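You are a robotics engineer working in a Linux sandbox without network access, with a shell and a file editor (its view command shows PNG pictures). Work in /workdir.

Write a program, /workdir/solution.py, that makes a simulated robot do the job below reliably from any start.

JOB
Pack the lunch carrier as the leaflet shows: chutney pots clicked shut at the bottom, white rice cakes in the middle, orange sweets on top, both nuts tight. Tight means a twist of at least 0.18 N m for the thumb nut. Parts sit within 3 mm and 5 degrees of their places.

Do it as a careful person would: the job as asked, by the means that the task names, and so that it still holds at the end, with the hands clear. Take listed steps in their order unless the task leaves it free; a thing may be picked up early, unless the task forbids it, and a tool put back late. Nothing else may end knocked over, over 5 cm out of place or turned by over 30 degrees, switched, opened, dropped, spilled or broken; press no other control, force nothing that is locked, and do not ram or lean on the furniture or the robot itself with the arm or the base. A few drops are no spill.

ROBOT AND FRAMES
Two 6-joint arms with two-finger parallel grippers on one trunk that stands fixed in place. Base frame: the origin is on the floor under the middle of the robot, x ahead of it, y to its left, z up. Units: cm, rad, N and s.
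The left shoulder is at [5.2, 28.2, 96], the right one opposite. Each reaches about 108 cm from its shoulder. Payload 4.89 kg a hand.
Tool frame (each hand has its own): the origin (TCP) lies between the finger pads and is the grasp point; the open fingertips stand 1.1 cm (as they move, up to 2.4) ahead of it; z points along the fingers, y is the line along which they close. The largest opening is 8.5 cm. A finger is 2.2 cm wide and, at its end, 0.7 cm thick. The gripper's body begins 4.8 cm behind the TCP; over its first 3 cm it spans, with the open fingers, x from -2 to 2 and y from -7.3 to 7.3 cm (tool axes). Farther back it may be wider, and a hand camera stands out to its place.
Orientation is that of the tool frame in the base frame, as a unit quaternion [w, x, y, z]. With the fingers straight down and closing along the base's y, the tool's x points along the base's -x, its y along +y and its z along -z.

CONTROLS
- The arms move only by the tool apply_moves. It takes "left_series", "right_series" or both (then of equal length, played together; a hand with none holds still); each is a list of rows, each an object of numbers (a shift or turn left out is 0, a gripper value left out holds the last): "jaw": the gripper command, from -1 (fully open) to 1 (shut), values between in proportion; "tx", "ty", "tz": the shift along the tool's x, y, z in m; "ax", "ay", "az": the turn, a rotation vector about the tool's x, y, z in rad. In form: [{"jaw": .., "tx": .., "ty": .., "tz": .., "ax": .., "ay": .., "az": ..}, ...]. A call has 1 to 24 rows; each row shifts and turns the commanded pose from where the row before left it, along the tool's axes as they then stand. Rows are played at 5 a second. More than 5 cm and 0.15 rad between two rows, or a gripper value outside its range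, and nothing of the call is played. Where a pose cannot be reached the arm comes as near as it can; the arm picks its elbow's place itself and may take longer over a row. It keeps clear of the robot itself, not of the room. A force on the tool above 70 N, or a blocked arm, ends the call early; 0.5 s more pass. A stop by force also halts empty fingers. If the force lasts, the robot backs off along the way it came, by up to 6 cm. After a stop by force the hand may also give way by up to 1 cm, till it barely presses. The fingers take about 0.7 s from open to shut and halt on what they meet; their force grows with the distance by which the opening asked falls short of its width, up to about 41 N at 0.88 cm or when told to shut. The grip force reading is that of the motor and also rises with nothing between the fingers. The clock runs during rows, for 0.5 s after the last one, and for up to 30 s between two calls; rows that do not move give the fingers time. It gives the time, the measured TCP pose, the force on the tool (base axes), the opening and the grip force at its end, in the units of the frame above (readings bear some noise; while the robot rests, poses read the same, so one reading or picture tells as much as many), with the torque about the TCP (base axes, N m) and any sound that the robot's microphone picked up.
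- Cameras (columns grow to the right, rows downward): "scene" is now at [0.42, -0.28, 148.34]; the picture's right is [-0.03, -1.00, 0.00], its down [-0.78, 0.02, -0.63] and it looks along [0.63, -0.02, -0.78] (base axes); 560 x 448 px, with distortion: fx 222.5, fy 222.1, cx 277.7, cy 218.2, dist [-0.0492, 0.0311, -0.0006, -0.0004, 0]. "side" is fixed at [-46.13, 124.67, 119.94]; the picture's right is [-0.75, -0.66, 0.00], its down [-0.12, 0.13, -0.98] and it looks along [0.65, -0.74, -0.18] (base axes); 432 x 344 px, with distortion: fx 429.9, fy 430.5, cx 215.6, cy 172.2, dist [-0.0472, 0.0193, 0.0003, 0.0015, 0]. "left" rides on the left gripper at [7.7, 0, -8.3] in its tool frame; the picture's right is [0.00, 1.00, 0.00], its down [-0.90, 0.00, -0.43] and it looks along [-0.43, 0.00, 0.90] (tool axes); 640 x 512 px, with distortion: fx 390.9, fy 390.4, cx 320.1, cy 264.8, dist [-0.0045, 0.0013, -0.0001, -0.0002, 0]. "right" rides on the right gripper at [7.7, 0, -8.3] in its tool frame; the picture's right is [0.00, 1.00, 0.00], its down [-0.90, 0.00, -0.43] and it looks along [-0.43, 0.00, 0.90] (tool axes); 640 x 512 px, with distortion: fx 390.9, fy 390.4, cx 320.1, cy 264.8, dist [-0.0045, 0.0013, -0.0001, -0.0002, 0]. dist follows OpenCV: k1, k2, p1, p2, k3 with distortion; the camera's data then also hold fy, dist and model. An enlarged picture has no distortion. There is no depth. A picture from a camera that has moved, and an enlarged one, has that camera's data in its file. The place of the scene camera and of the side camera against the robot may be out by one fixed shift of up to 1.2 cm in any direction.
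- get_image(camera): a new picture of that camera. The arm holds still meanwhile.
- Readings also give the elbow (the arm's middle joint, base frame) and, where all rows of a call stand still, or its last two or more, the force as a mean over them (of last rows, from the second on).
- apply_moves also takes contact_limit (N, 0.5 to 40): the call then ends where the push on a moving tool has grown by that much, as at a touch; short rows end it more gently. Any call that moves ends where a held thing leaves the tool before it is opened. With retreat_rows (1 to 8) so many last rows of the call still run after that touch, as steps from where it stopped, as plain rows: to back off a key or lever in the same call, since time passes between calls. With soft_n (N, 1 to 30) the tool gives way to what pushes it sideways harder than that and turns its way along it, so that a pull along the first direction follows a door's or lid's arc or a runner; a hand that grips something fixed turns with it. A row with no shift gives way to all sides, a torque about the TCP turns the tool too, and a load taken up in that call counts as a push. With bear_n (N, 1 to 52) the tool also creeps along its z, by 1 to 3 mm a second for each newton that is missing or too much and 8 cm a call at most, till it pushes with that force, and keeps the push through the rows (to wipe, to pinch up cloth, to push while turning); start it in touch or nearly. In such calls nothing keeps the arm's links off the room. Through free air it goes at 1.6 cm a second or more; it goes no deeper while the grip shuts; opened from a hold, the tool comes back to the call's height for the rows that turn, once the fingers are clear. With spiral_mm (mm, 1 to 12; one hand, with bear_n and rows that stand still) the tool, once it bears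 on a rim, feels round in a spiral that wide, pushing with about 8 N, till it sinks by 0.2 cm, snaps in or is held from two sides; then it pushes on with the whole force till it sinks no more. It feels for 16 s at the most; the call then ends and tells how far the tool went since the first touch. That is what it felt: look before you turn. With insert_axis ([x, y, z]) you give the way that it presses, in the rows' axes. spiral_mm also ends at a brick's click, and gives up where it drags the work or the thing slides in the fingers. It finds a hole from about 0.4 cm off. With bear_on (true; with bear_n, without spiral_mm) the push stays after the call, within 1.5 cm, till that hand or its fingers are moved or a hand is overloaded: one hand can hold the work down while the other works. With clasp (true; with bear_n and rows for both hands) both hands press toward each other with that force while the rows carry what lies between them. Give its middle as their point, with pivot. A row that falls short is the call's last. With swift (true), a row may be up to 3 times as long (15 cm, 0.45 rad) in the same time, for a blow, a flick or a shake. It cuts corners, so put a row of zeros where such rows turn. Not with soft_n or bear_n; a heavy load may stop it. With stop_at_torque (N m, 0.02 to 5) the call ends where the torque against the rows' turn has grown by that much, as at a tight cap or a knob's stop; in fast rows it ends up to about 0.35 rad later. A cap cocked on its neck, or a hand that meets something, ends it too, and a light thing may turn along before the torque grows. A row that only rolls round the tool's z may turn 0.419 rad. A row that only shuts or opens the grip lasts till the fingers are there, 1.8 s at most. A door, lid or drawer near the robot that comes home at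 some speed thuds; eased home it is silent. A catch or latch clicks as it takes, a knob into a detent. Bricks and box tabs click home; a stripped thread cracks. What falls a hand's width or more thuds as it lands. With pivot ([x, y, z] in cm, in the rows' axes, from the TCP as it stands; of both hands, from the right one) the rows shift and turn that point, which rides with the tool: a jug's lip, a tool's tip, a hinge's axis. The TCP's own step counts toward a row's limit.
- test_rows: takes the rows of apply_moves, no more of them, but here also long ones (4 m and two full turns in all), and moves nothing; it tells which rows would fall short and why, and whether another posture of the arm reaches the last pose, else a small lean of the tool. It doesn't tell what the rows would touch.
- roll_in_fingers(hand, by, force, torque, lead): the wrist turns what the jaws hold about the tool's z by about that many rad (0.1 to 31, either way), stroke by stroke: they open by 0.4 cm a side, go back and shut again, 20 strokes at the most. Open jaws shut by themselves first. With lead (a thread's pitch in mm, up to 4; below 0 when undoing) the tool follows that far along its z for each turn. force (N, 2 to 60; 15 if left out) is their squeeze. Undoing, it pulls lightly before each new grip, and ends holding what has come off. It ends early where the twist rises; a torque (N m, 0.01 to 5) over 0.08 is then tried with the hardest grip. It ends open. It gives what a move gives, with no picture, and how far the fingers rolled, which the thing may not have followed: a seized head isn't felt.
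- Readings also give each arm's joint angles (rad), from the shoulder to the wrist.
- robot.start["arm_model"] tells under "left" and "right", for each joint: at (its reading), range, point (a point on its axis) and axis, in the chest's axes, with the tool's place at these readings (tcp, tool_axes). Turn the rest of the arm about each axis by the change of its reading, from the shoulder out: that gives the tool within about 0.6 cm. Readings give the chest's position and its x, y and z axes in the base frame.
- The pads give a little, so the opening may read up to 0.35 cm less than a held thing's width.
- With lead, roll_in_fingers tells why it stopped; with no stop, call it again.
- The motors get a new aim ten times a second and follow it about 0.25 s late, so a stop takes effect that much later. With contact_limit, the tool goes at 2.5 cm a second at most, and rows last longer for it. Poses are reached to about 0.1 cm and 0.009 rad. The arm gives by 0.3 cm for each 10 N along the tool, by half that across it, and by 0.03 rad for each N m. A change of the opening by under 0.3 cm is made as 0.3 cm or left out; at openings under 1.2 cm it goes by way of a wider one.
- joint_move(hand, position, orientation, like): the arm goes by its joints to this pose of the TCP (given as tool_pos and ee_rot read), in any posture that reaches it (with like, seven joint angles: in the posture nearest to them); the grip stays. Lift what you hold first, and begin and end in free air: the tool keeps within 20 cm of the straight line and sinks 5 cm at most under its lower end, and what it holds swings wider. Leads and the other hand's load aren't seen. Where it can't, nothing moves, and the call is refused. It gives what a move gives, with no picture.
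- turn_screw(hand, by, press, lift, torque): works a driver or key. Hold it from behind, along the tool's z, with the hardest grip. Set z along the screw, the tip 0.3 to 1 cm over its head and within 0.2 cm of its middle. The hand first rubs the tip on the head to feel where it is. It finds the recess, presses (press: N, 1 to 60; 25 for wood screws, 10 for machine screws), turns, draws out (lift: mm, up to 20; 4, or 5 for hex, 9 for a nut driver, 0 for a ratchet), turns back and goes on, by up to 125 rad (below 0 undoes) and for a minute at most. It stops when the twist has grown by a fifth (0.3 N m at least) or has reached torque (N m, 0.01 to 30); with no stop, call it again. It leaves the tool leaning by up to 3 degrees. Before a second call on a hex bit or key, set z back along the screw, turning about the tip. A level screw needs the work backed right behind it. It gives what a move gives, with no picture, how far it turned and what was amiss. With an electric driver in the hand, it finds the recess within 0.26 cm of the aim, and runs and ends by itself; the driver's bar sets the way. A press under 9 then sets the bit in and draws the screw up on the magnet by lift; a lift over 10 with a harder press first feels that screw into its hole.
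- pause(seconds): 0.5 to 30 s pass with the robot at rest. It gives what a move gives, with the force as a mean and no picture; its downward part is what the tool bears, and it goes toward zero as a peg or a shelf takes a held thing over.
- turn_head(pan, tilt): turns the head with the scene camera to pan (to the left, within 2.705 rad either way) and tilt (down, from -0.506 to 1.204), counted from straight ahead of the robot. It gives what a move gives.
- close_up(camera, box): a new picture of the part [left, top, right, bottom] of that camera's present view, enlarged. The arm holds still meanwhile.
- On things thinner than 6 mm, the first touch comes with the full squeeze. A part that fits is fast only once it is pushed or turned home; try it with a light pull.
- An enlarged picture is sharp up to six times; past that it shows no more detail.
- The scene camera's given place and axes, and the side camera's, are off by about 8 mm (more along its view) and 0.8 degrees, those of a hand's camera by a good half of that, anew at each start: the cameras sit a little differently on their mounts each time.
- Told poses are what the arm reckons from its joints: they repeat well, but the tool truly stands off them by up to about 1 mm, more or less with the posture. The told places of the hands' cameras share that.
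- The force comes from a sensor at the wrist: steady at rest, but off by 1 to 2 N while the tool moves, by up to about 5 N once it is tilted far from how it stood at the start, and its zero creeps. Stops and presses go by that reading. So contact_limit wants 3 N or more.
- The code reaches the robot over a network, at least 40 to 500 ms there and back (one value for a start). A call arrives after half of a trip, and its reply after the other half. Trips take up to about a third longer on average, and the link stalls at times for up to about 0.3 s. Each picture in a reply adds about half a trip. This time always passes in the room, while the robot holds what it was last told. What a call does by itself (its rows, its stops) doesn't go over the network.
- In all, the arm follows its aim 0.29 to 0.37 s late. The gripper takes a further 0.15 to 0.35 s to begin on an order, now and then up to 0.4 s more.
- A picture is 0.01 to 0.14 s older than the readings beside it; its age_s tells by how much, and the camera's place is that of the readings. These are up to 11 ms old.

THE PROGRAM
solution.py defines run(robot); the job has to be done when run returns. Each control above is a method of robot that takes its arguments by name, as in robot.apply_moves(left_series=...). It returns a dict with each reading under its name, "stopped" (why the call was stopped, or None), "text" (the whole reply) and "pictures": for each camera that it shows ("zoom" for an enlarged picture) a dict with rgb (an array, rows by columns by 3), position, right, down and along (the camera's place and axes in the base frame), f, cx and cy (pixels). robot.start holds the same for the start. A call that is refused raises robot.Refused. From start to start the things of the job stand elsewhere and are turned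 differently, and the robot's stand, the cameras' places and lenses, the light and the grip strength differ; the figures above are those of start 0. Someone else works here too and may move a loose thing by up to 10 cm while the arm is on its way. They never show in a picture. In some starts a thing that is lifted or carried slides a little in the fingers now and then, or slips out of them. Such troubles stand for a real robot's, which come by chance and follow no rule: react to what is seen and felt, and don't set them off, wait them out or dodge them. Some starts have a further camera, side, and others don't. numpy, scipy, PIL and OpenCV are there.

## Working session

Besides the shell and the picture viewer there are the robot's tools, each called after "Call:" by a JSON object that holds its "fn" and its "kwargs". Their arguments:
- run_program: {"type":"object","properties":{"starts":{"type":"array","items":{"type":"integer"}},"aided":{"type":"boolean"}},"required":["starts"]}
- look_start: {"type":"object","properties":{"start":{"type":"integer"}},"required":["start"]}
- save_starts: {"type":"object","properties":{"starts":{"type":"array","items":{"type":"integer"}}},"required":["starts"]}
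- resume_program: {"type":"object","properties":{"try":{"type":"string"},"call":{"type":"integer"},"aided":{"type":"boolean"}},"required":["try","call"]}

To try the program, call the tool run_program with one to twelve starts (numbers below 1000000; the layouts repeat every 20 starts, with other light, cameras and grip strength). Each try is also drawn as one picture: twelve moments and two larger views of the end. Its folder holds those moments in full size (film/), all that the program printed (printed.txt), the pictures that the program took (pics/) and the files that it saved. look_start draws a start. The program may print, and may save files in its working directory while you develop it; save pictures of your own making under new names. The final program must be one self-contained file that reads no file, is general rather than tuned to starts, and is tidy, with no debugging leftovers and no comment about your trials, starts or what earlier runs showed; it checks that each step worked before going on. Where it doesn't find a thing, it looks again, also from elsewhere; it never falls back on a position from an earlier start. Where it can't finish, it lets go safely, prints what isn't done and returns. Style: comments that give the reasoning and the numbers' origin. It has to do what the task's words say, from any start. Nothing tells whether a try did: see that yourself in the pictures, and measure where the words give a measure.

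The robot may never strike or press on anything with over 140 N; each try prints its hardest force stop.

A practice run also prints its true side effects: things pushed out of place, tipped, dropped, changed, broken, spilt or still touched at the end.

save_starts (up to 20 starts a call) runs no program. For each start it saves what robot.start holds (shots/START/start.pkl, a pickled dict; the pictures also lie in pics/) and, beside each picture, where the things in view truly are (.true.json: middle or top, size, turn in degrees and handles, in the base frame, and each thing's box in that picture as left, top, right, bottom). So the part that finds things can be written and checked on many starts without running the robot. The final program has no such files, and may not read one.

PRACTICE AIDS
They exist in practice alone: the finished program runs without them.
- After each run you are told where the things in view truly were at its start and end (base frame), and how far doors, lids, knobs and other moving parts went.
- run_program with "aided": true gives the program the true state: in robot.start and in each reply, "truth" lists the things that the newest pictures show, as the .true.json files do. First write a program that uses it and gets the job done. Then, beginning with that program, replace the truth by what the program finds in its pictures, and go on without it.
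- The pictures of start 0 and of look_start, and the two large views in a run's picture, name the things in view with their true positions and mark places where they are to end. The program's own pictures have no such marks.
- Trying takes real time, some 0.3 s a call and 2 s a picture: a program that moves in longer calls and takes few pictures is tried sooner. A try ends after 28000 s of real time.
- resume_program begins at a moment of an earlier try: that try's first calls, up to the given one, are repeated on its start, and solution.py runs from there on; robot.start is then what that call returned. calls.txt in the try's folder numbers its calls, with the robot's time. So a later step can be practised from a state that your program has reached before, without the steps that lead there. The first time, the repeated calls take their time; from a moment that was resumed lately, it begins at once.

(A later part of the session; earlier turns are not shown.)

View /workdir/runs/056_start76/film.png

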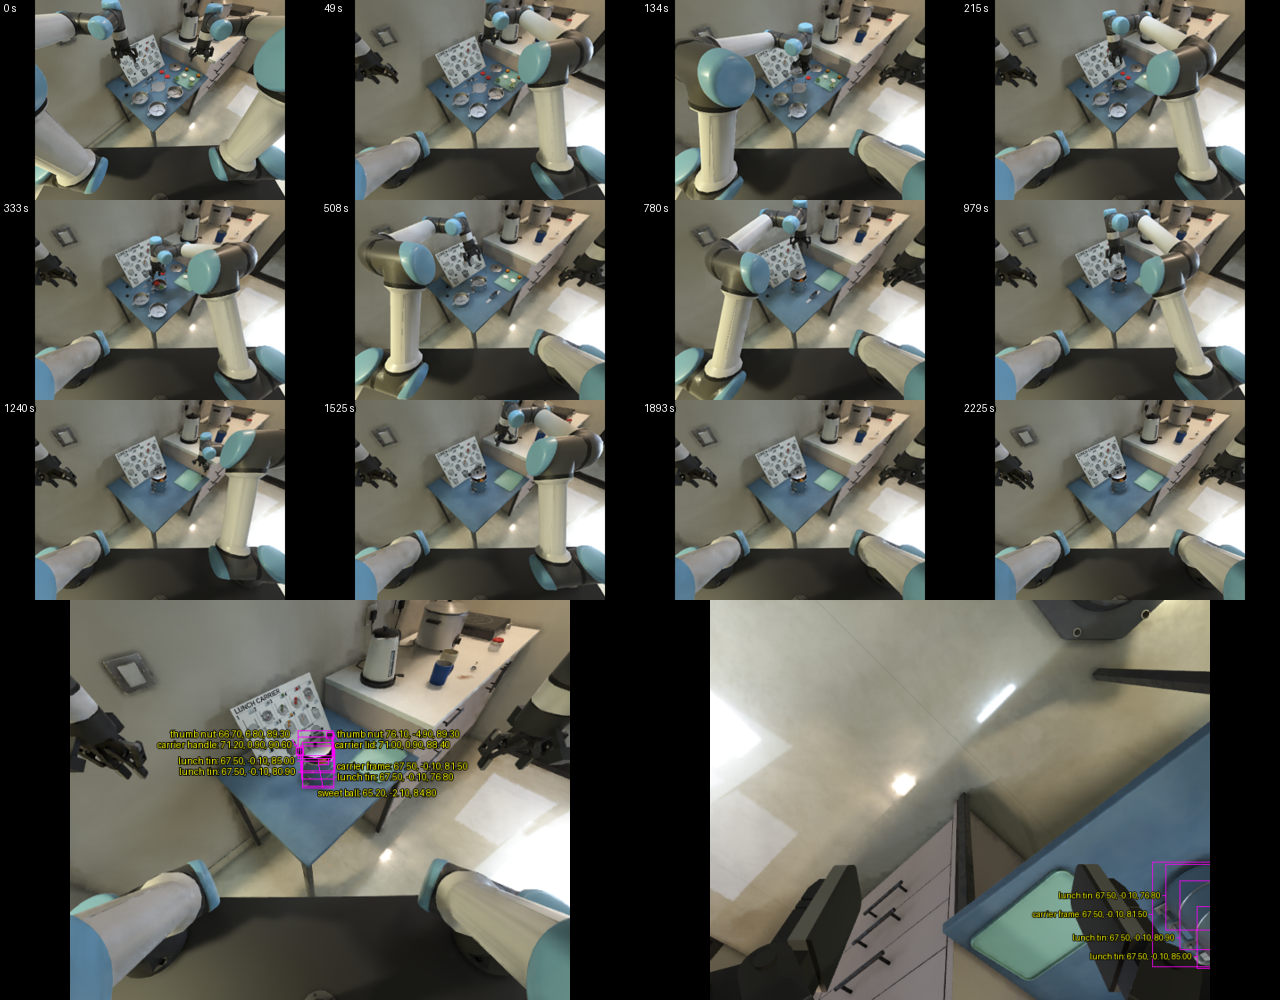

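```bash
cd /workdir && cat src/f_job.py
```

```text
# ---------------------------------------------------------------- the workplace

FLAT = np.array([0.3, 0.3, 0, 0, 0, 0.05])      # how far a standing thing may be from where it is thought
SEEN = 0.5                                      # agreement above which a thing counts as seen

# The leaflet's steps: what goes on, onto the part of which step (0 is the frame), and where on it.
STEPS = dict(enumerate([
    (TIN, 0, (0, 0, 0.6)), (POT, 1, (0, WELL_Y, FLOOR)), (POT, 1, (0, -WELL_Y, FLOOR)),
    (CAP, 2, (0, 0, 1.9)), (CAP, 3, (0, 0, 1.9)),
    (TIN, 0, (0, 0, 4.7)), (CAKE, 6, (0, WELL_Y, FLOOR)), (CAKE, 6, (0, -WELL_Y, FLOOR)),
    (TIN, 0, (0, 0, 8.8)), (SWEET, 9, (0, WELL_Y, FLOOR)), (SWEET, 9, (0, -WELL_Y, FLOOR)),
    (LID, 0, (0, 0, 12.8)), (HANDLE, 0, (0, 0, 13.6)), (NUT, 0, (ROD_X, 0, 14.6)), (NUT, 0, (-ROD_X, 0, 14.6))], 1))


def flat(kind):
    return FLAT * ((6, 1, 1, 1, 1, 0.4) if kind is LEAFLET else (1, 1, 1, 1, 1, kind.period > 0))


def viewpoint(target, yaw, lean, distance):
    """The tool pose at which the hand's camera has the target in its middle."""
    return hand_pose(target, yaw, lean) @ pose(-np.array([7.7, 0, -8.3]) - distance * np.array([-0.43, 0, 0.9]))


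class Bench:
    """What stands where, and the two arms that move among it."""

    def __init__(self, robot):
        self.robot = robot
        self.arms = [Arm(robot, "left"), Arm(robot, "right")]
        self.table, self.walls = None, []
        self.parts = []     # all that has been found
        self.placed = {}    # those that make up the carrier so far, by their step
        self.last_seen = None
        self.busy = None    # the arm that was sent somewhere last

    def all(self, kind):
        return [part for part in self.parts if part.kind is kind]

    @property
    def loose(self):
        return [part for part in self.parts if part.kind in GRIPS and part not in self.placed.values()]

    @property
    def missing(self):
        return [kind for kind in KINDS if len(self.all(kind)) < kind.count]

    @property
    def tier(self):
        """The step of the uppermost part that is threaded on both rods, or that of the frame."""
        return max(step for step, part in self.placed.items() if part.kind.period)

    @property
    def next_step(self):
        return min(set(STEPS) - set(self.placed), default=None)

    @property
    def obstacles(self):
        return [self.table, *self.walls, *self.parts]

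    def air(self, height):
        """The space just over the table, as a thing to keep out of."""
        return Part(Kind("air", [block(height, half=self.table.kind.blocks[0][2:4])]), self.table.T)

    def set_table(self, table):
        """The table stands in a corner. Behind its far left edge is a wall, from which a light switch
        stands out; behind its far right edge is a counter with a kettle on it. The arms stand on a
        shelf, 16 cm under their shoulders."""
        shelf = Kind("shelf", [block(0, half=(14, 60), at=(7, 0), bottom=-8)])
        self.table, self.walls = table, [Part(shelf, raised(level(self.robot.start["chest position"]), -16))]
        half = np.array(table.kind.blocks[0][2:4])
        for outward in np.diag(-np.sign(inv(table.T)[:2, 3])):
            steps = [(-2.5, 200)] if table.T[1, :2] @ outward > 0 else [(0.5, 19), (5, 200)]
            slabs = [block(top, half=100 - 80 * np.abs(outward), at=outward * (half + 20 + gap)) for gap, top in steps]
            self.walls.append(Part(Kind("wall", slabs), table.T))

    # ---- moving about

    def other(self, arm):
        return self.arms[arm is self.arms[0]]

    def travel(self, arm, goal, height=3.5):
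        """Takes the hand to goal, crossing no lower than height, above the low things on the table."""
        other, hubs = self.other(arm), self.table.T[:3, 3] + [(-22, 0.2 * arm.base[1], 32), (-18, 0.65 * arm.base[1], 32)]
        obstacles = self.obstacles + [self.air(height)]
        if not other.parked:
            obstacles.append(other.bulk(other.aim, hand_spheres(other.width)))
        way = plan_path(arm, goal, arm.width, obstacles, hubs)
        self.busy, arm.parked = arm, False
        arm.move(*way, step=3.0 if arm.held else 4.5)
        if np.linalg.norm((arm.aim - arm.pose)[:3, 3]) > 0.25:      # stops shift the commanded pose of both arms
            arm.aim = arm.pose

    def go(self, arm, goal, height=3.5):
        """Like travel, but the other arm makes room first, unless it is holding something down."""
        if not self.other(arm).pressing:
            self.park(self.other(arm))
        self.travel(arm, goal, height)

    def rest(self, arm):
        return hand_pose(self.table.T[:3, 3] + (-38, 1.05 * arm.base[1], 36), 0)

    def park(self, arm):
        if not arm.parked:
            self.travel(arm, self.rest(arm))
            arm.parked = True

    def view(self, arm, target, distance, yaw, lean, height=3.5):
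        """A picture of target from the clear pose nearest to this yaw and lean, or None."""
        choices = np.array(list(itertools.product(np.radians(np.arange(-180, 180, 15)), np.radians((-25, -12, 0, 12, 25)))))
        poses = np.array([viewpoint(target, *choice, distance) for choice in choices])
        cost = awkwardness(arm, poses, OPEN, self.obstacles + [self.air(height)], margin=2.0)
        cost += wrap(choices[:, 0] - yaw) ** 2 + 10 * (choices[:, 1] - lean) ** 2
        if np.isinf(cost.min()):
            return None
        self.go(arm, poses[cost.argmin()], height)
        if arm.width < OPEN - 0.3:
            arm.jaws(OPEN)
        return arm.look()

    # ---- finding things

    def overview(self, arm, yaw):
        """Pictures of the table's middle and of its quarters on this arm's side, from above
        everything that stands on it."""
        half = np.array(self.table.kind.blocks[0][2:4])
        targets = [carry(self.table.T, (*(half * share), 0)) for share in
                   ((0, 0), (0.5, 0.5), (0.5, -0.5), (-0.5, -0.5), (-0.5, 0.5))]
        views = [self.view(arm, target, 47, yaw, -0.3, LEAFLET.height - 2) for target in sorted(targets, key=lambda p: -p[0])
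                 if (target - self.table.T[:3, 3])[1] * np.sign(arm.base[1]) > -10]
        if not any(views):
            raise Trouble(f"the {arm.side} hand does not get over the table")
        return [view for view in views if view]

    def calibrate(self, arm, yaw):
        """Finds how the hand's camera truly sits, and the table's height, from the tins seen from
        all round. Threading the rods needs about a millimetre; the told mount is out by up to ten."""
        arm.camera = Camera()
        views = self.overview(arm, yaw)
        arm.camera.table_tint = learn_table_tint(views, self.table)
        tins = [Part(TIN, T) for _, T in propose(TIN, views, self.table, TIN.count)]
        freedom = (1, 1, 2, 0, 0, 0.2)
        adjust(tins, views, freedom, (12, 9, 6, 4, 3, 2), cameras=[arm.camera])
        tins = [tin for tin in tins if agreement(tin, views) > SEEN]
        if not tins:
            raise Trouble("no tin in sight")
        nearest = min(tins, key=lambda tin: tin.T[0, 3])
        ahead = arm.bearing(nearest.T)
        for turn, lean in ((-2.1, 0), (-1.0, 0.2), (0, -0.44), (1.0, 0), (2.1, 0)):
            views.append(self.view(arm, carry(nearest.T, (0, 0, 4)), 29, ahead + turn, lean, ROD_TOP + 1))
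        views = [view for view in views if view]
        for reaches in ((12, 9, 6, 4), (3, 2, 1.5, 1.5)):
            adjust(tins, views, freedom, reaches, cameras=[arm.camera])
            for view in views:
                view.mask_fingers()
        if agreement(nearest, views) < 0.65:
            raise Trouble(f"the pictures of the {arm.side} camera do not agree")
        return views, np.mean([tin.T[2, 3] for tin in tins])

    def prepare(self, yaw):
        """Finds the table and all that is on it; another yaw gives other points of view."""
        self.robot.turn_head(pan=yaw / 3, tilt=0.9)
        # The usual 75 cm of a table serve until its height has been measured.
        self.set_table(find_table([View(self.robot.get_image(camera="scene")["pictures"]["scene"], Camera())], 75.0))
        self.parts, self.busy = [], None
        for arm in self.arms:
            arm.move(raised(arm.aim, max(0, self.rest(arm)[2, 3] - 4 - arm.aim[2, 3])), self.rest(arm))
            arm.parked = True
        (left, left_z), (right, right_z) = (self.calibrate(arm, yaw) for arm in self.arms)
        self.set_table(find_table(left + right, (left_z + right_z) / 2))
        self.take_stock(left + right)
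        self.last_seen = self.table.T[:3, 3]
        if self.missing:
            raise Trouble(f"a {self.missing[0].name} is not in sight")

    def stand(self, kind, T):
        """The pose T, at the height of what lies under it: the tray's floor or the table."""
        on_tray = kind in GRIPS and any(tray.beside(T[:3, 3]) < 0 for tray in self.all(TRAY))
        return level((*T[:2, 3], self.table.T[2, 3] + FLOOR * on_tray), heading(T))

    def take_stock(self, views):
        """Finds the carrier and then all loose things afresh."""
        if self.placed:
            self.find_carrier(views)
        self.parts = list(self.placed.values())
        for kind in self.missing:
            rated = []
            for score, T in propose(kind, views, self.table, kind.count + 3):
                part = Part(kind, self.stand(kind, T))
                rated.append((locate(part, views, flat(kind), self.parts), score, part))
            for agreed, score, part in sorted(rated, key=lambda r: -r[0] - r[1]):
                taken = in_leaflet(kind, part.middle, self.parts) or any(
                    apart(part.T, other.T) < min(kind.radius, other.kind.radius) / 2
                    for other in self.parts if other.kind not in (TRAY, LEAFLET))
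                if agreed > SEEN and agreed + score > 1 and not taken and kind in self.missing:
                    self.parts.append(part)
        if not self.placed:
            if not self.all(FRAME):
                raise Trouble("the frame is not in sight")
            # The far rod is counted first: fewer grasps reach it, so it gets the choice of both nuts.
            frame = self.placed[0] = self.all(FRAME)[0]
            frame.T = level(frame.T[:3, 3], wrap(heading(frame.T), np.pi))

    def find_carrier(self, views):
        """Finds it by its uppermost disc, which may be one that has just slid down the rods. Its height
        tells that disc from a loose one, or else the rods do. If something covers it, it is left as it was."""
        frame = self.placed[0]
        discs = [part for _, part in sorted(self.placed.items()) if part.kind in (FRAME, TIN, LID)][-1:]
        discs += [Part(kind, frame.T @ level(offset))
                  for step, (kind, _, offset) in STEPS.items() if step == self.next_step and kind in (TIN, LID)]
        rated = [(SEEN, np.eye(4))]
        for disc in discs:
            height = disc.T[2, 3] - self.table.T[2, 3]
            for _, T in [(0, disc.T)] + propose(disc.kind, views, Part(self.table.kind, raised(self.table.T, height)), 5):
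                # A moved carrier is taken to have turned by less than a quarter turn.
                found = Part(disc.kind, level(T[:3, 3], heading(disc.T) + wrap(heading(T) - heading(disc.T), np.pi)))
                rest = [Part(part.kind, found.T @ inv(disc.T) @ part.T) for part in self.placed.values() if part is not disc]
                agreed = locate(found, views, FLAT, rest)
                shift = found.T @ inv(disc.T)
                if height < 3:
                    agreed = min(agreed, locate(Part(FRAME, shift @ frame.T, BARE_RODS), views, FLAT / 4, [found]))
                rated.append((agreed, shift))
        self.shift_carrier(max(rated, key=first)[1])

    def shift_carrier(self, shift):
        for part in self.placed.values():
            part.T = shift @ part.T

    def see(self, part, view, freedom):
        """Whether a close picture shows the part near its supposed pose; if so, that is brought up
        to date. A wide part's size in the picture shows the millimetre by which the camera's height
        is out, so its height is left free for the fit. A nut in the hand's shadow shows only half of
        its edges. An open pot has the outline of its lid and a well that of a sweet, but not the colour."""
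        supposed, kind = part.T, part.kind
        agreed = locate(part, [view], np.add(freedom, (0, 0, 0.1 * (kind in (TIN, LID)), 0, 0, 0)), self.parts)
        if not freedom[2]:
            part.T = raised(part.T, supposed[2, 3] - part.T[2, 3])
        if agreed > (0.35 if kind is NUT else 0.6) and (kind not in (CAP, SWEET) or colour_share(part, view) > 0.2):
            return True
        part.T = supposed
        return False

    def follow_carrier(self, view, freedom):
        """Brings the pose of the whole carrier up to date by a close picture of its top part."""
        top = self.placed[self.tier]
        supposed = top.T
        seen = self.see(top, view, freedom)
        shift, top.T = top.T @ inv(supposed), supposed
        self.shift_carrier(shift)
        return seen

    def close_views(self, part):
        """Pictures of a part from above and from around it, by the arm that is nearer."""
        arm = min(self.arms, key=lambda arm: np.linalg.norm(arm.base - part.middle))
        views = [self.view(arm, part.middle, 19 + 1.5 * part.kind.radius, arm.bearing(part.T) + yaw, lean)
                 for yaw, lean in ((-2.0, 0.2), (-0.6, 0.44), (0.4, -0.44), (1.7, 0.3))]
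        return [view for view in views if view]

    def examine(self, part):
        """Finds out how a part really lies that may have fallen; tells whether it is there at all."""
        kind, views = part.kind, self.close_views(part)
        self.parts.remove(part)
        if not views:
            return False
        rating, part = Search(kind, views, self.parts, self.table).find(part.middle, 0.7 + 0.25 * kind.radius)
        if rating < 0.2:    # what mirror images and shadows can reach
            return False
        if tilt(part.T) * kind.radius < 0.25:
            upright = level(part.middle - (0, 0, kind.height / 2), heading(part.T))
            standing = self.stand(kind, upright)
            part = Part(kind, standing if upright[2, 3] - standing[2, 3] < 0.25 else upright)
        self.parts.append(part)
        return True
```

```bash
cd /workdir && ls dev | tr '\n' ' '; echo; cat dev/log.py; ls runs/056_start76 runs/056_start76/pics | head -12; ls runs/056_start76/pics | wc -l; head -5 runs/056_start76/calls.txt | cut -c1-250; grep -n -i "left the\|stopp" runs/056_start76/calls.txt runs/056_start73/calls.txt | head | cut -c1-200
```

```text
acc.py base0.py bench.py bias.py both.sh build.sh ckl.py col.py cr.py data.py fake.py final_051.py final_056.py fit.py grips.py holds.py l.sh land.py lg.sh log.py m.sh map.py meas.py meas2.py meas3.py mont.py mp.py nuts.py offs.py probe.py rz.py src_040 src_043 src_050 ss.py stats.py sub.py t_cal.py t_car.py t_det.py t_sall.py t_search.py t_stock.py tr.py variants.py walk.py x_cake.py x_food.py 


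# ======== development logging (not part of the final program)
import pickle as _pk, time as _time, traceback as _tb
np.set_printoptions(precision=2, suppress=True, linewidth=200)
_N={'frame':'carrier frame','tin':'lunch tin','handle':'carrier handle','sweet':'sweet ball'}
_S=dict(truth=None,n=0,t=0,fits=[],f=None)
def _log(*a):
    print('%4d %6.1f'%(_S['n'],_S['t']),*a,file=_S['f'],flush=True)
class _Spy:
    def __init__(s,r): s._r=r; s.start=r.start; s.Refused=r.Refused
    def __getattr__(s,name):
        def call(**k):
            r=getattr(s._r,name)(**k); _S['n']+=1; _S['t']=r.get('time',_S['t'])
            if r.get('pictures'):
                _S['truth']=r.get('truth')
                for c,p in r['pictures'].items(): p['n']='%03d_%s'%(_S['n'],c); p['truth']=r.get('truth')
            h='left' if 'left_series' in k or k.get('hand')=='left' else 'right'
            rows=k.get(h+'_series',[{}])
            if h+'_tool_pos' in r and (not _S.get('hush') or r['stopped'] or r.get('heard')) and (r['stopped'] or r.get('heard') or 'jaw' in rows[0] or 'contact_limit' in k or name!='apply_moves' or 'bear_n' in k or 'stop_at_torque' in k):
                _log('    ',name[:5],h[0],{a:b for a,b in k.items() if 'series' not in a and a!='hand'} or '',r[h+'_tool_pos'],'F',r[h+'_ft_force'],'Mz',r[h+'_moment'][2],'w',r[h+'_grip_width'],'g',r[h+'_gripper_force'],r.get('heard') or r.get('fingers rolled') or '',(r['stopped'] or '').split(': ')[-1][:50],*(['other',r[('left' if h=='right' else 'right')+'_ft_force']] if name[:4]=='roll' else []))
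            return r
        return call
_vi=View.__init__
def _vinit(s,picture,*a,**k):
    _vi(s,picture,*a,**k); s.n=picture.get('n'); s.truth=picture.get('truth')
View.__init__=_vinit
def _err(part,truth):
    T=[t for t in truth or [] if t['name']==_N.get(part.kind.name,part.kind.name)]
    if not T: return ''
    c=carry(part.T,(0,0,part.kind.height/2)); t=min(T,key=lambda t:np.linalg.norm(t['centre']-c))
    return 'err %s tilt %s'%(c-t['centre'],t['tilt'])+(' yaw %.1f'%np.degrees(wrap(heading(part.T)-np.radians(t['yaw']),np.pi)) if part.kind.period else '')
def _record(part,T0,q,freedom,by,views,others):
    _S['fits'].append(dict(kind=part.kind.name,look=([n for n in('standing','held','fallen') if getattr(part.kind,n) is part.look]+['standing'])[0],T0=T0,T=part.T,q=q,freedom=freedom,by=by,views=[(v.n,v.camera.mount,v.camera.table_tint,v.fingers,v.truth,v.rgb.shape[1]/640) for v in views],others=[(o.kind.name,o.T) for o in others if o is not part]))
_loc=locate
def locate(part,views,freedom,others=(),**k):
    T0=part.T; q=_loc(part,views,freedom,others,**k); d=inv(T0)@part.T
    by=[f.name for f in _tb.extract_stack()[:-1] if f.name not in('see','g','<genexpr>')][-1]
    _record(part,T0,q,freedom,by,views,others)
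    if len(views)<4: _log('  fit',by,part.kind.name,'q %.2f'%q+(' c %.2f'%colour_share(part,views[0]) if part.kind in(POT,CAP,SWEET) else ''),'moved',d[:3,3],np.degrees(turn_of(d)).round(1),_err(part,views[-1].truth))
    return q
_pt=plan_transfer
def plan_transfer(arms,part,*a,**k):
    t=_time.time(); r=_pt(arms,part,*a,**k)
    _log('  plan',part.kind.name,part.T[:2,3],'cost %.2f'%r[0],*([r[1].side,'lean %.0f'%np.degrees(np.arcsin(-r[3][2,0])),'yaw %.0f -> %.0f'%tuple(np.degrees(heading(T@r[3]@FINGERS_DOWN)) for T in(r[2],r[4])),r[4][:3,3]] if r[1] else []),'%.1fs'%(_time.time()-t))
    return r
def _wrap(cls,name,after=None,quiet=False):
    f=getattr(cls,name)
    def g(s,*a,**k):
        if not quiet: _log(name.upper(),*[x if isinstance(x,int) else getattr(x,'name',None) or x.kind.name for x in a if isinstance(x,(Kind,Part,int))])
        try: r=f(s,*a,**k)
        except Trouble as e: _log('!! TROUBLE in',name,e); raise
        if after: after(s,r,*a)
        return r
    setattr(cls,name,g)
def _dump(s):
    return dict(table=(s.table.T,s.table.kind.blocks),parts=[(p.kind.name,p.T) for p in s.parts],placed={k:s.parts.index(p) for k,p in s.placed.items()},fastened=set(s.fastened),tight=list(s.to_tighten),parked=[a.parked for a in s.arms],last=s.last_seen,cams=[(a.camera.mount,a.camera.table_tint,a.aim) for a in s.arms],busy=s.busy and s.arms.index(s.busy))
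def _restore(s,d):
    s.set_table(Part(Kind('table',d['table'][1]),d['table'][0])); K={k.name:k for k in KINDS}
    s.parts=[Part(K[k],T,K[k].fallen if tilt(T)>.02 else None) for k,T in d['parts']]; s.placed={k:s.parts[i] for k,i in d['placed'].items()}; s.busy=None if d['busy'] is None else s.arms[d['busy']]
    s.fastened,s.last_seen=d['fastened'],d['last']
    if d.get('parked'): s.to_tighten=d['tight']
    for i,a in enumerate(s.arms): a.parked=d['parked'][i] if 'parked' in d else a is not s.busy
    for a,(m,t,aim) in zip(s.arms,d['cams']): a.camera.mount,a.camera.table_tint,a.aim=m,t,aim
    if d['at']=='survey':
        try: s.survey(*d['args'])
        except Trouble as e: print(e)
_CK={}
def _check(name):
    f=getattr(Packer,name)
    def g(s,*a,**k):
        _CK[_S['n']]=dict(_dump(s),at=name,args=a); _pk.dump(_CK,open('ck.pkl','wb')); return f(s,*a,**k)
    setattr(Packer,name,g)
_check('advance'); _check('survey')
def _resume(*specs):
    def prepare(s,*a):
        C=[(int(x.split(':')[1]),_pk.load(open('/workdir/runs/%s/ck.pkl'%x.split(':')[0],'rb'))) for x in specs]
        n,c=min(C,key=lambda nc:sum(np.abs(a.pose-cam[2]).sum() for a,cam in zip(s.arms,nc[1][nc[0]]['cams'])))
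        _S['n']=n; _restore(s,c[n])
    Packer.prepare=prepare
for _n in('put','set_aside','survey','rescue','prepare','press_shut','run_down','tighten','empty_hand'):
    _wrap(Packer,_n)
_d=lambda p:'%s%s%s'%(p.kind.name,p.T[:3,3].round(1),'t%d'%np.degrees(tilt(p.T)) if tilt(p.T)>.01 else '')
_wrap(Bench,'calibrate',lambda s,r,a,*_:_log('  mount',a.camera.mount[:3,3],'z',r[1]))
_wrap(Bench,'take_stock',lambda s,r,*a:_log('  found',len(s.parts),*[_d(p) for p in s.parts if p not in list(s.placed.values())[1:]]))
_wrap(Bench,'examine',lambda s,r,*a:_log('  examined',r,_d(s.parts[-1]) if r else ''))
_wrap(Packer,'inspect',lambda s,r,*a:_log('  placed',*sorted(s.placed)),quiet=True)
_sf=Search.find
def _find(s,near,spread):
    t=_time.time(); r=_sf(s,near,spread); p=r[1]; q=agreement(p,s.views,s.known); truth=[t for v in s.views for t in v.truth or []]
    _record(p,pose(near),q,spread,'search',s.views,s.known)
    _log('  search',_d(p),'near',near,'views',len(s.views),'score %.2f q %.2f'%(r[0],q),_err(p,truth),'%.0fs'%(_time.time()-t)); return r
Search.find=_find
_pr=plan_rescue
def plan_rescue(arms,part,*a):
    t=_time.time(); r=_pr(arms,part,*a)
    _log('  rescue plan',_d(part),'cost %.2f'%r[0],*([r[1].side,'width',r[2].width,'hand %.0f -> %.0f'%tuple(np.degrees(tilt(T@r[3]@FINGERS_DOWN)) for T in(part.T,r[4])),'goal',r[4][:3,3],'t%d'%np.degrees(tilt(r[4]))] if r[1] else []),'%.1fs'%(_time.time()-t))
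    return r
_ph=plan_hold
def plan_hold(helper,*a):
    r=_ph(helper,*a); _log('  plan hold',helper.side,'cost %.2f'%r[0],'z',r[1][:3,2],'x',r[1][:3,0]); return r
_tw0=Arm.twist
def _tw1(s,angle,step=.4,**k):
    r=_tw0(s,angle,step,**k)
    if step<.4: _S.setdefault('M',[]).append('%.2f'%s.read('moment')[2] if step<.1 else '%.0f'%np.hypot(*s.force[:2])+'!'*r)
    return r
Arm.twist=_tw1
def _turns(name):
    f=getattr(Packer,name)
    def g(s,arm,*a):
        _S['M']=[]; _S['hush']=True
        try: return f(s,arm,*a)
        finally: _S['hush']=False; _log('  turns',name,arm.side,*_S['M'],'other',arm.reply[s.other(arm).side+'_ft_force'])
    setattr(Packer,name,g)
_turns('run_down'); _turns('tighten')
def print(*a,**k):
    import builtins
    if 'file' in k: return builtins.print(*a,**k)
    builtins.print(_S['n'],*[x[:400 if a[0]=='END' else 70].replace('Trouble: the ','') for x in a]); _log('!! PRINT',*a)
def _report(truth):
    by=lambda n:[t for t in truth if t['name']==n]
    P=lambda t:level(t['centre'],np.radians(t['yaw']))
    if not by('carrier frame'): return 'no frame'
    F=P(by('carrier frame')[0])@level((0,0,-7.5)); out=[]
    for t in truth:
        k=[k for k in GRIPS if _N.get(k.name,k.name)==t['name']]
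        if not k: continue
        k=k[0]; c=carry(inv(F),t['centre'])-(0,0,k.height/2); seats=[np.zeros(3)]
        for kk,b,o in STEPS.values(): seats.append(seats[b]+o)
        d=min((c-s+(0,0,{NUT:.6,CAP:.1}.get(k,0)) for s,st in zip(seats[1:],STEPS.values()) if st[0] is k),key=np.linalg.norm)
        out.append('%s %.2f%s'%(k.name.split()[-1],np.linalg.norm(d),'/t%d'%t['tilt'] if t['tilt'] else ''))
    return ' '.join(out)
_pa=Packer.pack
def _pack(s):
    r=_pa(s)
    if 'truth' in s.robot.start and len(s.placed)>12:
        T=[]; a=s.arms[1]; c=carry(s.placed[0].T,(0,0,6))
        for yaw,lean in ((-.7,.44),(.3,.44),(1.3,.44),(.3,-.44)):
            v=s.view(a,c,36,yaw,lean)
            for tr in (v.truth,s.robot.get_image(camera='scene')['truth'] if lean<0 else []):
                T=[u for u in T if not any(u['name']==t['name'] and np.linalg.norm(np.subtract(u['centre'],t['centre']))<1.5 for t in tr)]+list(tr)
        print('END',_report(T))
    return r
Packer.pack=_pack
_run=run
def run(robot):
    _S['f']=open('log.txt','w'); t=_time.time()
    try: _run(_Spy(robot))
    except Trouble as e: print('TROUBLE',e)
    finally:
        _pk.dump(_S['fits'],open('fits.pkl','wb')); _log('real %.0f s'%(_time.time()-t))
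runs/056_start76:
calls.txt
film
film.png
pics
printed.txt
solution.py

runs/056_start76/pics:
000_left.json
000_left.png
000_right.json
564
1 1.1 s turn_head
2 1.3 s get_image
3 4.3 s apply_moves
4 7.3 s apply_moves
5 11.5 s apply_moves
```

```bash
cd /workdir && cat src/c_vision.py src/c_vsearch.py
```

```text
# ---------------------------------------------------------------- pictures

def ramp(value, zero, one):
    return np.clip((value - zero) / (one - zero), 0, 1)


class Camera:
    def __init__(self):
        self.mount = np.eye(4)      # how it truly sits, against what is told
        self.table_tint = None      # log(R/G) and log(B/G) of the table top, as it sees them


class View:
    """A picture with its geometry. For a hand's camera, fingers holds the gripper's spheres."""

    def __init__(self, picture, camera, fingers=(), scale=1.0):
        self.camera, self.fingers = camera, fingers
        self.told = pose(picture["position"], Rotation.from_matrix(
            np.column_stack([picture["right"], picture["down"], picture["along"]])).as_rotvec())
        self.focal = scale * np.array([picture["f"], picture.get("fy", picture["f"])])
        self.centre = scale * np.array([picture["cx"], picture["cy"]]) - 0.5    # told from the pixel's corner
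        self.bend = picture.get("dist", (0, 0))[:2]
        self.rgb = cv2.resize(picture["rgb"], None, fx=scale, fy=scale, interpolation=cv2.INTER_AREA)
        # Edges are sought in brightness and two colour differences; these weigh more, as shadows lack them.
        mix = np.float32([[1 / 3, -1.5, -0.75], [1 / 3, 0, 1.5], [1 / 3, 1.5, -0.75]])
        self.detail = 120 * np.log(cv2.GaussianBlur(self.rgb.astype(np.float32), (0, 0), 0.7) + 30) @ mix
        self.mask_fingers()

    def mask_fingers(self):
        self.free = np.zeros(self.rgb.shape[:2], np.uint8)
        self.free[4:-4, 4:-4] = 1
        for *middle, radius in self.fingers:
            seen = carry(inv(self.T), middle)
            if radius < 1 and seen[2] > 3:
                size = self.focal[0] * (radius + 0.1) * np.linalg.norm(seen) / seen[2] ** 2
                cv2.circle(self.free, np.int32(self.project(middle)).tolist(), int(size), 0, -1)

    @property
    def T(self):
        return self.told @ self.camera.mount

    def project(self, points):
        seen = carry(inv(self.T), points)
        flat = np.clip(seen[..., :2] / np.maximum(seen[..., 2:], 0.01), -9, 9)
        r2 = np.minimum((flat ** 2).sum(-1, keepdims=True), 3)
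        return flat * (1 + self.bend[0] * r2 + self.bend[1] * r2 ** 2) * self.focal + self.centre

    @staticmethod
    def sample(image, pixels, how=cv2.INTER_LINEAR):
        return cv2.remap(image, pixels.astype(np.float32), None, how)

    def index(self, pixels):
        """Rows and columns; what lies outside the picture is moved to its border, which is not free."""
        return tuple(np.clip(pixels[..., 1 - k] + 0.5, 0, self.free.shape[k] - 1).astype(int) for k in (0, 1))

    def shows(self, pixels):
        return self.free[self.index(pixels)] > 0

    def tint(self):
        logs = np.log(cv2.GaussianBlur(self.rgb.astype(np.float32), (0, 0), 1.2) + 3)
        return logs[..., ::2] - logs[..., 1:2]

    def likeness(self, colour):
        """How well each pixel has this colour, 0 to 1. Tints count from the blue table's, which
        takes out the camera's colour cast; a neutral grey is then about 0.2 redder."""
        red, blue = np.moveaxis(self.tint() - self.camera.table_tint, -1, 0)
        light = cv2.blur(self.rgb.mean(2, dtype=np.float32), (3, 3))
        bare = (np.hypot(red, blue) < 0.12) & (self.free > 0)
        light /= np.median(light[bare] if bare.sum() > 500 else light)
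        grey = ramp(red, 0.06, 0.16) * ramp(red, 0.6, 0.45) * ramp(blue, -0.7, -0.5)
        return {"grey": lambda: grey,
                "white": lambda: grey * ramp(light, 1.0, 1.4),
                "black": lambda: grey * ramp(light, 1.5, 1.1),
                "red": lambda: ramp(red, 0.5, 0.8) * ramp(blue, -0.7, -0.5),
                "orange": lambda: ramp(red, 0.3, 0.5) * ramp(blue, -0.45, -0.65),
                "chutney": lambda: ramp(red, 0.2, 0.1) * ramp(blue, -0.35, -0.65),
                "not blue": lambda: ramp(blue, -0.1, -0.25)}[colour]()


def mosaic(views, grid, layer):
    """Mean of layer(view) over the views that show each point of the grid, and where any does."""
    total, count = 0, 0
    for view in views:
        pixels = view.project(grid)
        shown = view.shows(pixels)
        total, count = total + view.sample(layer(view), pixels) * shown, count + shown
    return (total / np.maximum(count, 1)).astype(np.float32), count > 0


def find_table(views, z):
    """The table top, as the rectangle round the largest blue area in front of the robot."""
    grid = plan_grid((85, 0), 65, z, 0.5)
    blue, shown = mosaic(views, grid, lambda view: view.tint() @ np.float32((-1, 1)))
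    room, top = np.percentile(blue[shown], (30, 96))
    mask = cv2.morphologyEx(np.uint8(shown & (blue > (room + top) / 2)), cv2.MORPH_OPEN, np.ones((2, 2)))
    count, labels, stats, _ = cv2.connectedComponentsWithStats(cv2.dilate(mask, np.ones((7, 7))))
    if count < 2 or top - room < 0.2:
        raise Trouble("no table in sight")
    points = grid[(labels == 1 + stats[1:, cv2.CC_STAT_AREA].argmax()) & (mask > 0)]
    middle, size, degrees = cv2.minAreaRect(np.float32(points[:, :2]))
    slab = block(0, half=np.divide(size, 2), bottom=-z)
    return Part(Kind("table", [slab]), level((*middle, z), np.radians(degrees)))


def learn_table_tint(views, table):
    """More than a third of the top lies bare, and that is the bluest of what is on it."""
    grid = plan_grid(table.T[:2, 3], table.kind.radius, table.T[2, 3], 0.5)
    on_top = table.distance(grid) < 0.01
    tints = np.vstack([view.sample(view.tint(), view.project(grid))[on_top & view.shows(view.project(grid))]
                       for view in views])
    blue = tints[:, 1] - tints[:, 0]
    return np.median(tints[blue > np.percentile(blue, 60)], axis=0)


def propose(kind, views, table, count):
    """Rough poses at which the kind's colour fills its outline and ends there, best first."""
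    cell = 0.4 if kind.radius > 3 else 0.25
    grid = plan_grid(table.T[:2, 3], table.kind.radius + 2, table.T[2, 3] + kind.patch_z, cell)
    off_table = table.beside(grid) > (0 if kind.radius > 3 else 3.5)    # a small thing may stand on the very edge
    likeness, _ = mosaic(views, grid, lambda view: view.likeness(kind.colour))
    inside, around = likeness * ~off_table, np.maximum(likeness, off_table)     # the floor speaks against a thing
    stencil = plan_grid((0, 0), kind.radius + 1, 0, cell)
    yaws = np.arange(0, max(kind.period, 1e-3), 0.7 / kind.radius)
    best, best_yaw = np.zeros(likeness.shape), np.zeros(likeness.shape)
    for yaw in yaws:
        outside = depth_outside(kind.patch, carry(level((0, 0, 0), -yaw), stencil)[..., :2])
        inner, outer = (outside < 0) & (outside > -1.5), (outside > 0) & (outside < 1)
        score = cv2.filter2D(inside, -1, inner / inner.sum()) - cv2.filter2D(around, -1, outer / outer.sum())
        best_yaw[score > best] = yaw
        best = np.maximum(best, score)
    best[table.beside(grid) > 1.5] = 0
    found = []
    while len(found) < count and best.max() > 0.15:
        at = np.unravel_index(best.argmax(), best.shape)
        found.append((best[at], level((*grid[at][:2], table.T[2, 3]), best_yaw[at])))
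        best[np.linalg.norm(grid - grid[at], axis=2) < min(kind.radius, 4)] = 0
    return found


SIGHT = np.arange(0.5, 24, 0.5)     # steps along a line of sight


def edges_towards(part, eye):
    """The edge points that the part turns towards an eye, and the piece of edge that each stands
    for; all in the part's frame."""
    lines = list(part.look.lines if eye[2] > part.kind.height / 2 else part.look.under)
    axes = np.linalg.svd([eye])[2]
    for body in part.look.bodies:
        seen = (body - eye) @ axes.T
        flat = seen[:, 1:] / seen[:, :1]
        order = cv2.convexHull(np.float32(1000 * flat), returnPoints=False).ravel()
        order = np.r_[order, order[0]]
        way = np.r_[0, np.cumsum(np.linalg.norm(np.diff(flat[order], axis=0), axis=1))]
        even = np.linspace(0, way[-1], 33 if part.kind.period else 81)
        lines.append(np.column_stack([np.interp(even, way, axis) for axis in body[order].T]))
    points = np.vstack([line[1:-1] for line in lines])
    pieces = np.vstack([line[2:] - line[:-2] for line in lines]) / 2
    if part.kind.period != np.pi:   # only the steel parts' blocks are exact enough to hide their own edges
        return points, pieces
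    rays = points[:, None] + unit(eye - points)[:, None] * SIGHT[:24, None]
    shown = (depth_outside(part.kind.blocks, rays) > np.minimum(0.15 * SIGHT[:24] - 0.15, 0.15)).all(1)
    return points[shown], pieces[shown]


def unhidden(placed, view, others):
    """Which of these points none of the others hides from the view."""
    shown = view.shows(view.project(placed))
    rays = placed[:, None] + unit(view.T[:3, 3] - placed)[:, None] * SIGHT[:, None]
    for other in others:
        near = shown & (np.linalg.norm(rays - other.middle, axis=2).min(1) < other.kind.radius + other.kind.height / 2)
        if near.any():
            shown[near] = other.distance(rays[near]).min(1) > 0.15
    return shown


def outline(part, view, others):
    """The part's edge points that the view shows, in the part's frame, with their pixels and
    the edges' normals in the picture."""
    points, pieces = edges_towards(part, carry(inv(part.T), view.T[:3, 3]))
    shown = unhidden(carry(part.T, points), view, [other for other in others if other is not part])
    points, pieces = points[shown], pieces[shown]
    pixels = view.project(carry(part.T, points))
    return points, pixels, unit(view.project(carry(part.T, points + 0.01 * pieces)) - pixels)[:, ::-1] * (1, -1)


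STEP = 0.25     # pixels between the samples across an edge


def edge_strength(view, pixels, normals, reach):
    """Change of colour per pixel across each edge point, at offsets within reach; the change
    along the edge is taken off, so that grain and crossing edges count for little."""
    offsets = np.arange(-int(reach / STEP) - 2, int(reach / STEP) + 3) * STEP
    across = pixels[:, None] + offsets[:, None] * normals[:, None]
    left, middle, right = (view.sample(view.detail, across + side * normals[:, None, ::-1] * (1, -1), cv2.INTER_CUBIC)
                           for side in (-1, 0, 1))
    colour = (left + middle + right) / 3
    strength = np.linalg.norm(colour[:, 4:] - colour[:, :-4], axis=2)
    return offsets[2:-2], strength, np.linalg.norm(right - left, axis=2)[:, 2:-2] / 2


def nearest_edges(view, pixels, normals, reach):
    """Offset of the best edge within reach of each point, and whether there is one."""
    offsets, strength, along = edge_strength(view, pixels, normals, reach)
    inner = strength[:, 1:-1]
    peak = (inner >= strength[:, :-2]) & (inner > strength[:, 2:]) & (inner > 2.5 + 2 * along[:, 1:-1])
    at = (peak * np.sqrt(inner) / (1 + (offsets[1:-1] / reach) ** 2)).argmax(1) + 1
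    before, here, after = (strength[np.arange(len(at)), at + k] for k in (-1, 0, 1))
    return offsets[at] + STEP * (after - before) / np.maximum(4 * here - 2 * before - 2 * after, 1e-3), peak.any(1)


def sensitivity(part, view, points, normals):
    """Pixels that each point moves along its normal for a shift and turn of the part, and of
    the camera, each in its own frame."""
    between = inv(view.T) @ part.T
    seen = carry(between, points)
    slope = np.column_stack([normals, -(normals * seen[:, :2]).sum(1) / seen[:, 2]]) * view.focal[0] / seen[:, 2:]
    own = slope @ between[:3, :3]
    return np.hstack([own, np.cross(points, own)]), -np.hstack([slope, np.cross(seen, slope)])


def adjust(parts, views, freedom, reaches, others=(), cameras=()):
    """Robust least squares that draws the parts' edges onto those in the pictures. freedom is
    the spread expected of a part's shift and turn; the cameras named get their mounts fitted too."""
    spread = np.r_[np.tile(freedom, len(parts)), np.tile((0.5, 0.5, 0.5, 0.02, 0.02, 0.02), len(cameras))]
    total = np.zeros(len(spread))
    for reach in reaches:
        rows, misses = [np.zeros((0, len(spread)))], [np.zeros(0)]
        for (i, part), view in itertools.product(enumerate(parts), views):
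            points, pixels, normals = outline(part, view, others)
            if len(points):
                offsets, found = nearest_edges(view, pixels, normals, reach)
                row = np.zeros((found.sum(), len(spread) // 6, 6))
                row[:, i], of_camera = sensitivity(part, view, points[found], normals[found])
                if view.camera in cameras:
                    row[:, len(parts) + cameras.index(view.camera)] = of_camera
                rows.append(row.reshape(-1, len(spread)) * spread)
                misses.append(offsets[found])
        rows, misses, change = np.vstack(rows), np.concatenate(misses), np.zeros(len(spread))
        for _ in range(6):
            weighted = rows.T / (1 + (3 * (rows @ change - misses) / reach) ** 2)
            change = np.linalg.solve(weighted @ rows + np.eye(len(spread)), weighted @ misses - total)
        total += change
        twists = (change * spread).reshape(-1, 2, 3)
        for part, twist in zip(parts, twists):
            part.T = part.T @ pose(*twist)
        for camera, twist in zip(cameras, twists[len(parts):]):
            camera.mount = camera.mount @ pose(*twist)


def agreement(part, views, others=()):
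    """The share of the part's visible edges that the pictures bear out."""
    hits = []
    for view in views:
        points, pixels, normals = outline(part, view, others)
        if len(points):
            hits.extend(nearest_edges(view, pixels, normals, 1.5)[1])
    return np.sum(hits) / max(len(hits), 20)


def colour_share(part, view):
    """How much of the middle of the part has its kind's colour."""
    grid = carry(part.T, plan_grid((0, 0), 0.5 * part.kind.radius, part.kind.patch_z, 0.2))
    return view.sample(view.likeness(part.kind.colour), view.project(grid)).mean()


TRIALS = np.vstack([np.zeros(6), np.random.default_rng(0).uniform(-2, 2, (3000, 6))])


def locate(part, views, freedom, others=()):
    """Fits the part's pose within about twice freedom of the present one; gives the agreement.
    Least squares alone may settle on a neighbouring edge, so trial poses are scored first."""
    freedom, expected = np.array(freedom, float), part.T
    for scale in (1, 0.35):
        trials = TRIALS * freedom * scale
        score = -0.1 * ((TRIALS * scale * (freedom > 0)) ** 2).sum(1)
        for view in views:
            points, pixels, normals = outline(part, view, others)
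            if len(points):
                moved = np.clip(sensitivity(part, view, points, normals)[0] @ trials.T, -60, 60)
                offsets, strength, along = edge_strength(view, pixels, normals, np.abs(moved).max() + 1)
                merit = np.maximum(strength - along - 1, 0)
                slack = 2 * int(moved.std() / 6 / STEP) + 1
                merit = cv2.blur(cv2.dilate(merit / (merit + 4), np.ones((1, slack))), (slack, 1))
                score += np.take_along_axis(merit, np.rint((moved - offsets[0]) / STEP).astype(int), 1).sum(0)
        part.T = part.T @ pose(*trials[score.argmax()].reshape(2, 3))
    fits = []
    for part.T in (expected, part.T):
        adjust([part], views, freedom, (3, 2, 1.5), others)
        fits.append((agreement(part, views, others), part.T))
    agreed, part.T = max(fits, key=first)
    return agreed


# ---------------------------------------------------------------- finding a fallen part

def lowest_point(kind, ups):
    """How far up a part's lowest point is from its origin, for upward directions in its frame."""
    look = kind.fallen
    return (ups @ np.vstack(look.lines + look.under + look.bodies)[::3].T).min(-1)


def unexplained_edges(view, known):
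    """For eight directions, each pixel's distance from the nearest edge of that direction that
    belongs to none of the known parts."""
    across, down = (cv2.Sobel(view.detail, cv2.CV_32F, *order) for order in ((1, 0), (0, 1)))
    edges = cv2.Canny(np.int16(across), np.int16(down), 14, 28, L2gradient=True)
    for part in known:
        _, pixels, normals = outline(part, view, known)
        stretch = np.clip(np.linalg.norm(pixels - np.roll(pixels, 1, 0), axis=1, keepdims=True), 1, 12) / 2
        for pixel, along in zip(pixels, stretch * normals[:, ::-1] * (1, -1)):
            cv2.line(edges, *np.int32(np.rint([pixel - along, pixel + along])).tolist(), 0, 2)
    direction = np.angle(((across + 1j * down) ** 2).sum(2)) / 2 + np.pi / 2
    return np.array([cv2.distanceTransform(
        np.uint8((edges == 0) | (np.abs(wrap(direction - k * np.pi / 8, np.pi)) > 0.33)), cv2.DIST_L2, 3) for k in range(8)])


class Search:
    """Looks for a part that may lie any way up, on the table or on the known parts. Poses are drawn
    at random, and the best are varied by less and less."""

    def __init__(self, kind, views, known, table):
        self.kind, self.views, self.known, self.table = kind, views, known, table
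        self.random = np.random.default_rng(0)
        self.edges = [unexplained_edges(view, known) for view in views]
        self.colours = [view.likeness(kind.colour) for view in views]
        self.middle = np.array([0, 0, kind.height / 2])
        # The outline from each of many sides, as 64 points that each stand for an equal length.
        k = np.arange(300) + 0.5
        spiral = np.sqrt(k * (300 - k)) * np.exp(2.4j * k)      # the golden angle spreads them evenly
        self.sides = np.column_stack([spiral.real, spiral.imag, k - 150]) / 150
        outlines = []
        for side in self.sides:
            points, pieces = edges_towards(Part(kind, None, kind.fallen), self.middle + 32 * side)
            way = np.cumsum(np.linalg.norm(np.cross(pieces, side), axis=1))
            chosen = np.searchsorted(way, way[-1] * (0.618 * np.arange(64) % 1))
            outlines.append((points[chosen] - self.middle, unit(pieces[chosen]), way[-1] / (2 * np.pi * kind.radius)))
        self.points, self.tangents, self.lengths = map(np.array, zip(*outlines))
        self.bulk = self.random.choice(kind.bulk, 12) - self.middle

    def score(self, turns, middles, slack, count, hiding=False):
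        """The length of outline that lies within slack of an edge, less a charge for all of it,
        plus the share of the bulk that has the right colour."""
        total, back = 0, turns.transpose(0, 2, 1)
        for view, edges, colour in zip(self.views, self.edges, self.colours):
            to_eye = view.T[:3, 3] - middles
            side = (np.einsum("mij,mj->mi", back, to_eye) @ self.sides.T).argmax(1)
            points = self.points[side, :count] @ back + middles[:, None]
            pixels = view.project(points)
            ahead = view.project(points + 0.1 * self.tangents[side, :count] @ back) - pixels
            direction = np.rint(np.arctan2(ahead[..., 1], ahead[..., 0]) * 8 / np.pi).astype(int) % 8
            at = view.index(pixels)
            off = edges[(direction, *at)] * np.linalg.norm(to_eye, axis=1, keepdims=True) / view.focal[0]
            shown = unhidden(points.reshape(-1, 3), view, self.known).reshape(off.shape) if hiding else view.free[at]
            total += self.lengths[side] * (shown * (1 / (1 + (off / slack) ** 4) - 0.35)).mean(1)
            total += 0.3 * (colour * view.free)[view.index(view.project(0.8 * self.bulk @ back + middles[:, None]))].mean(1)
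        return total / len(self.views) - in_leaflet(self.kind, middles, self.known)

    def supported(self, turns, middles):
        """The middles, moved to a height between lying on the table and lying on what is near."""
        top = np.zeros(len(middles))
        for other in self.known:
            for piece in other.kind.blocks if other.kind is not LEAFLET else ():
                near = depth_outside([piece], carry(inv(other.T), middles)[:, :2]) < self.kind.radius
                top[near] = np.maximum(top[near], other.T[2, 3] + piece[6] - self.table.T[2, 3])
        ground = self.table.T[2, 3] + turns[:, 2] @ self.middle - lowest_point(self.kind, turns[:, 2])
        return np.column_stack([middles[:, :2], np.clip(middles[:, 2], ground, ground + top)]), ground, top

    def draw(self, near, spread, count, tipped):
        """Random poses. If not tipped they are upright, on the side or upside down."""
        tilts = self.random.random(count) if tipped else self.random.choice((0, 0.5, 1), count)
        sides = self.random.uniform(0, 2 * np.pi, count) * (self.random.random(count) < 0.5)
        turns = Rotation.from_euler("ZXZ", np.column_stack(
            [self.random.uniform(0, 2 * np.pi, count), np.pi * tilts, sides])).as_matrix()
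        middles = near + self.random.normal(0, spread, (count, 3)) * self.random.choice((0.3, 0.6, 1, 2), (count, 1))
        middles, ground, top = self.supported(turns, middles)
        middles[:, 2] = ground + top * np.maximum(self.random.uniform(-0.3, 1, count), 0) ** 1.5
        on_table = self.table.beside(middles) < 1.5
        return turns[on_table], middles[on_table]

    def best(self, turns, middles, scores, count):
        """The best poses, but only one of any that are much alike."""
        order = np.argsort(-scores)[:40 * count]
        cells = np.rint(np.hstack([middles[order] / 1.2, 2 * turns[order, :, 2]]))
        order = order[np.sort(np.unique(cells, axis=0, return_index=True)[1])[:count]]
        return turns[order], middles[order], scores[order]

    def candidates(self, near, spread, tipped):
        slack, batches, size = 0.3 + 0.05 * self.kind.radius, [], 4 if tipped else 2
        for _ in range(int(3 + 2 * spread)):
            turns, middles = self.draw(near, spread, 1800 * size, tipped)
            batches.append(self.best(turns, middles, self.score(turns, middles, slack, 24), 75 * size))
        turns, middles, _ = self.best(*map(np.concatenate, zip(*batches)), 150 * size)
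        for slack, count in zip(np.geomspace(slack, 0.14, 7), (100, 60, 40, 25, 15, 8, 4)):
            copies = 2500 * size // len(turns)
            turns, middles = np.repeat(turns, copies, 0), np.repeat(middles, copies, 0)
            change = self.random.normal(0, slack, (len(turns), 6)) * self.random.uniform(0.2, 1.5, (len(turns), 1))
            change[1::4, 5] *= 8        # the eyelets count for little, so their direction is found late
            if not tipped:              # then it turns only about the vertical or about its own axis
                change[:, 3:] = change[:, 5:] * np.where(change[:, 4:5] > 0, turns[:, 2], (0, 0, 1))
            change[::copies] = 0
            turns = turns @ Rotation.from_rotvec(1.5 * change[:, 3:] / self.kind.radius).as_matrix()
            middles = self.supported(turns, middles + change[:, :3])[0]
            turns, middles, _ = self.best(turns, middles, self.score(turns, middles, slack, 64), count * size)
        return [pose(middle, Rotation.from_matrix(turn).as_rotvec()) @ pose(-self.middle) for turn, middle in zip(turns, middles)]

    def find(self, near, spread):
        """The likeliest pose near a point, as (rating, part). Mirror images offer edges that are roughly
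        right, so the rating also asks that the pictures bear the edges out to the pixel."""
        found = []
        for T in self.candidates(near, spread, False) + self.candidates(near, spread, True):
            part = Part(self.kind, T, self.kind.fallen)
            adjust([part], self.views, (0.2, 0.2, 0.2, 0.05, 0.05, 0.05 * (self.kind.period > 0)), (3, 2, 1.5), self.known)
            score = self.score(part.T[None, :3, :3], part.middle[None], 0.14, 64, hiding=True)[0]
            found.append((score * agreement(part, self.views, self.known) ** 2, part))
        return max(found, key=first)
```

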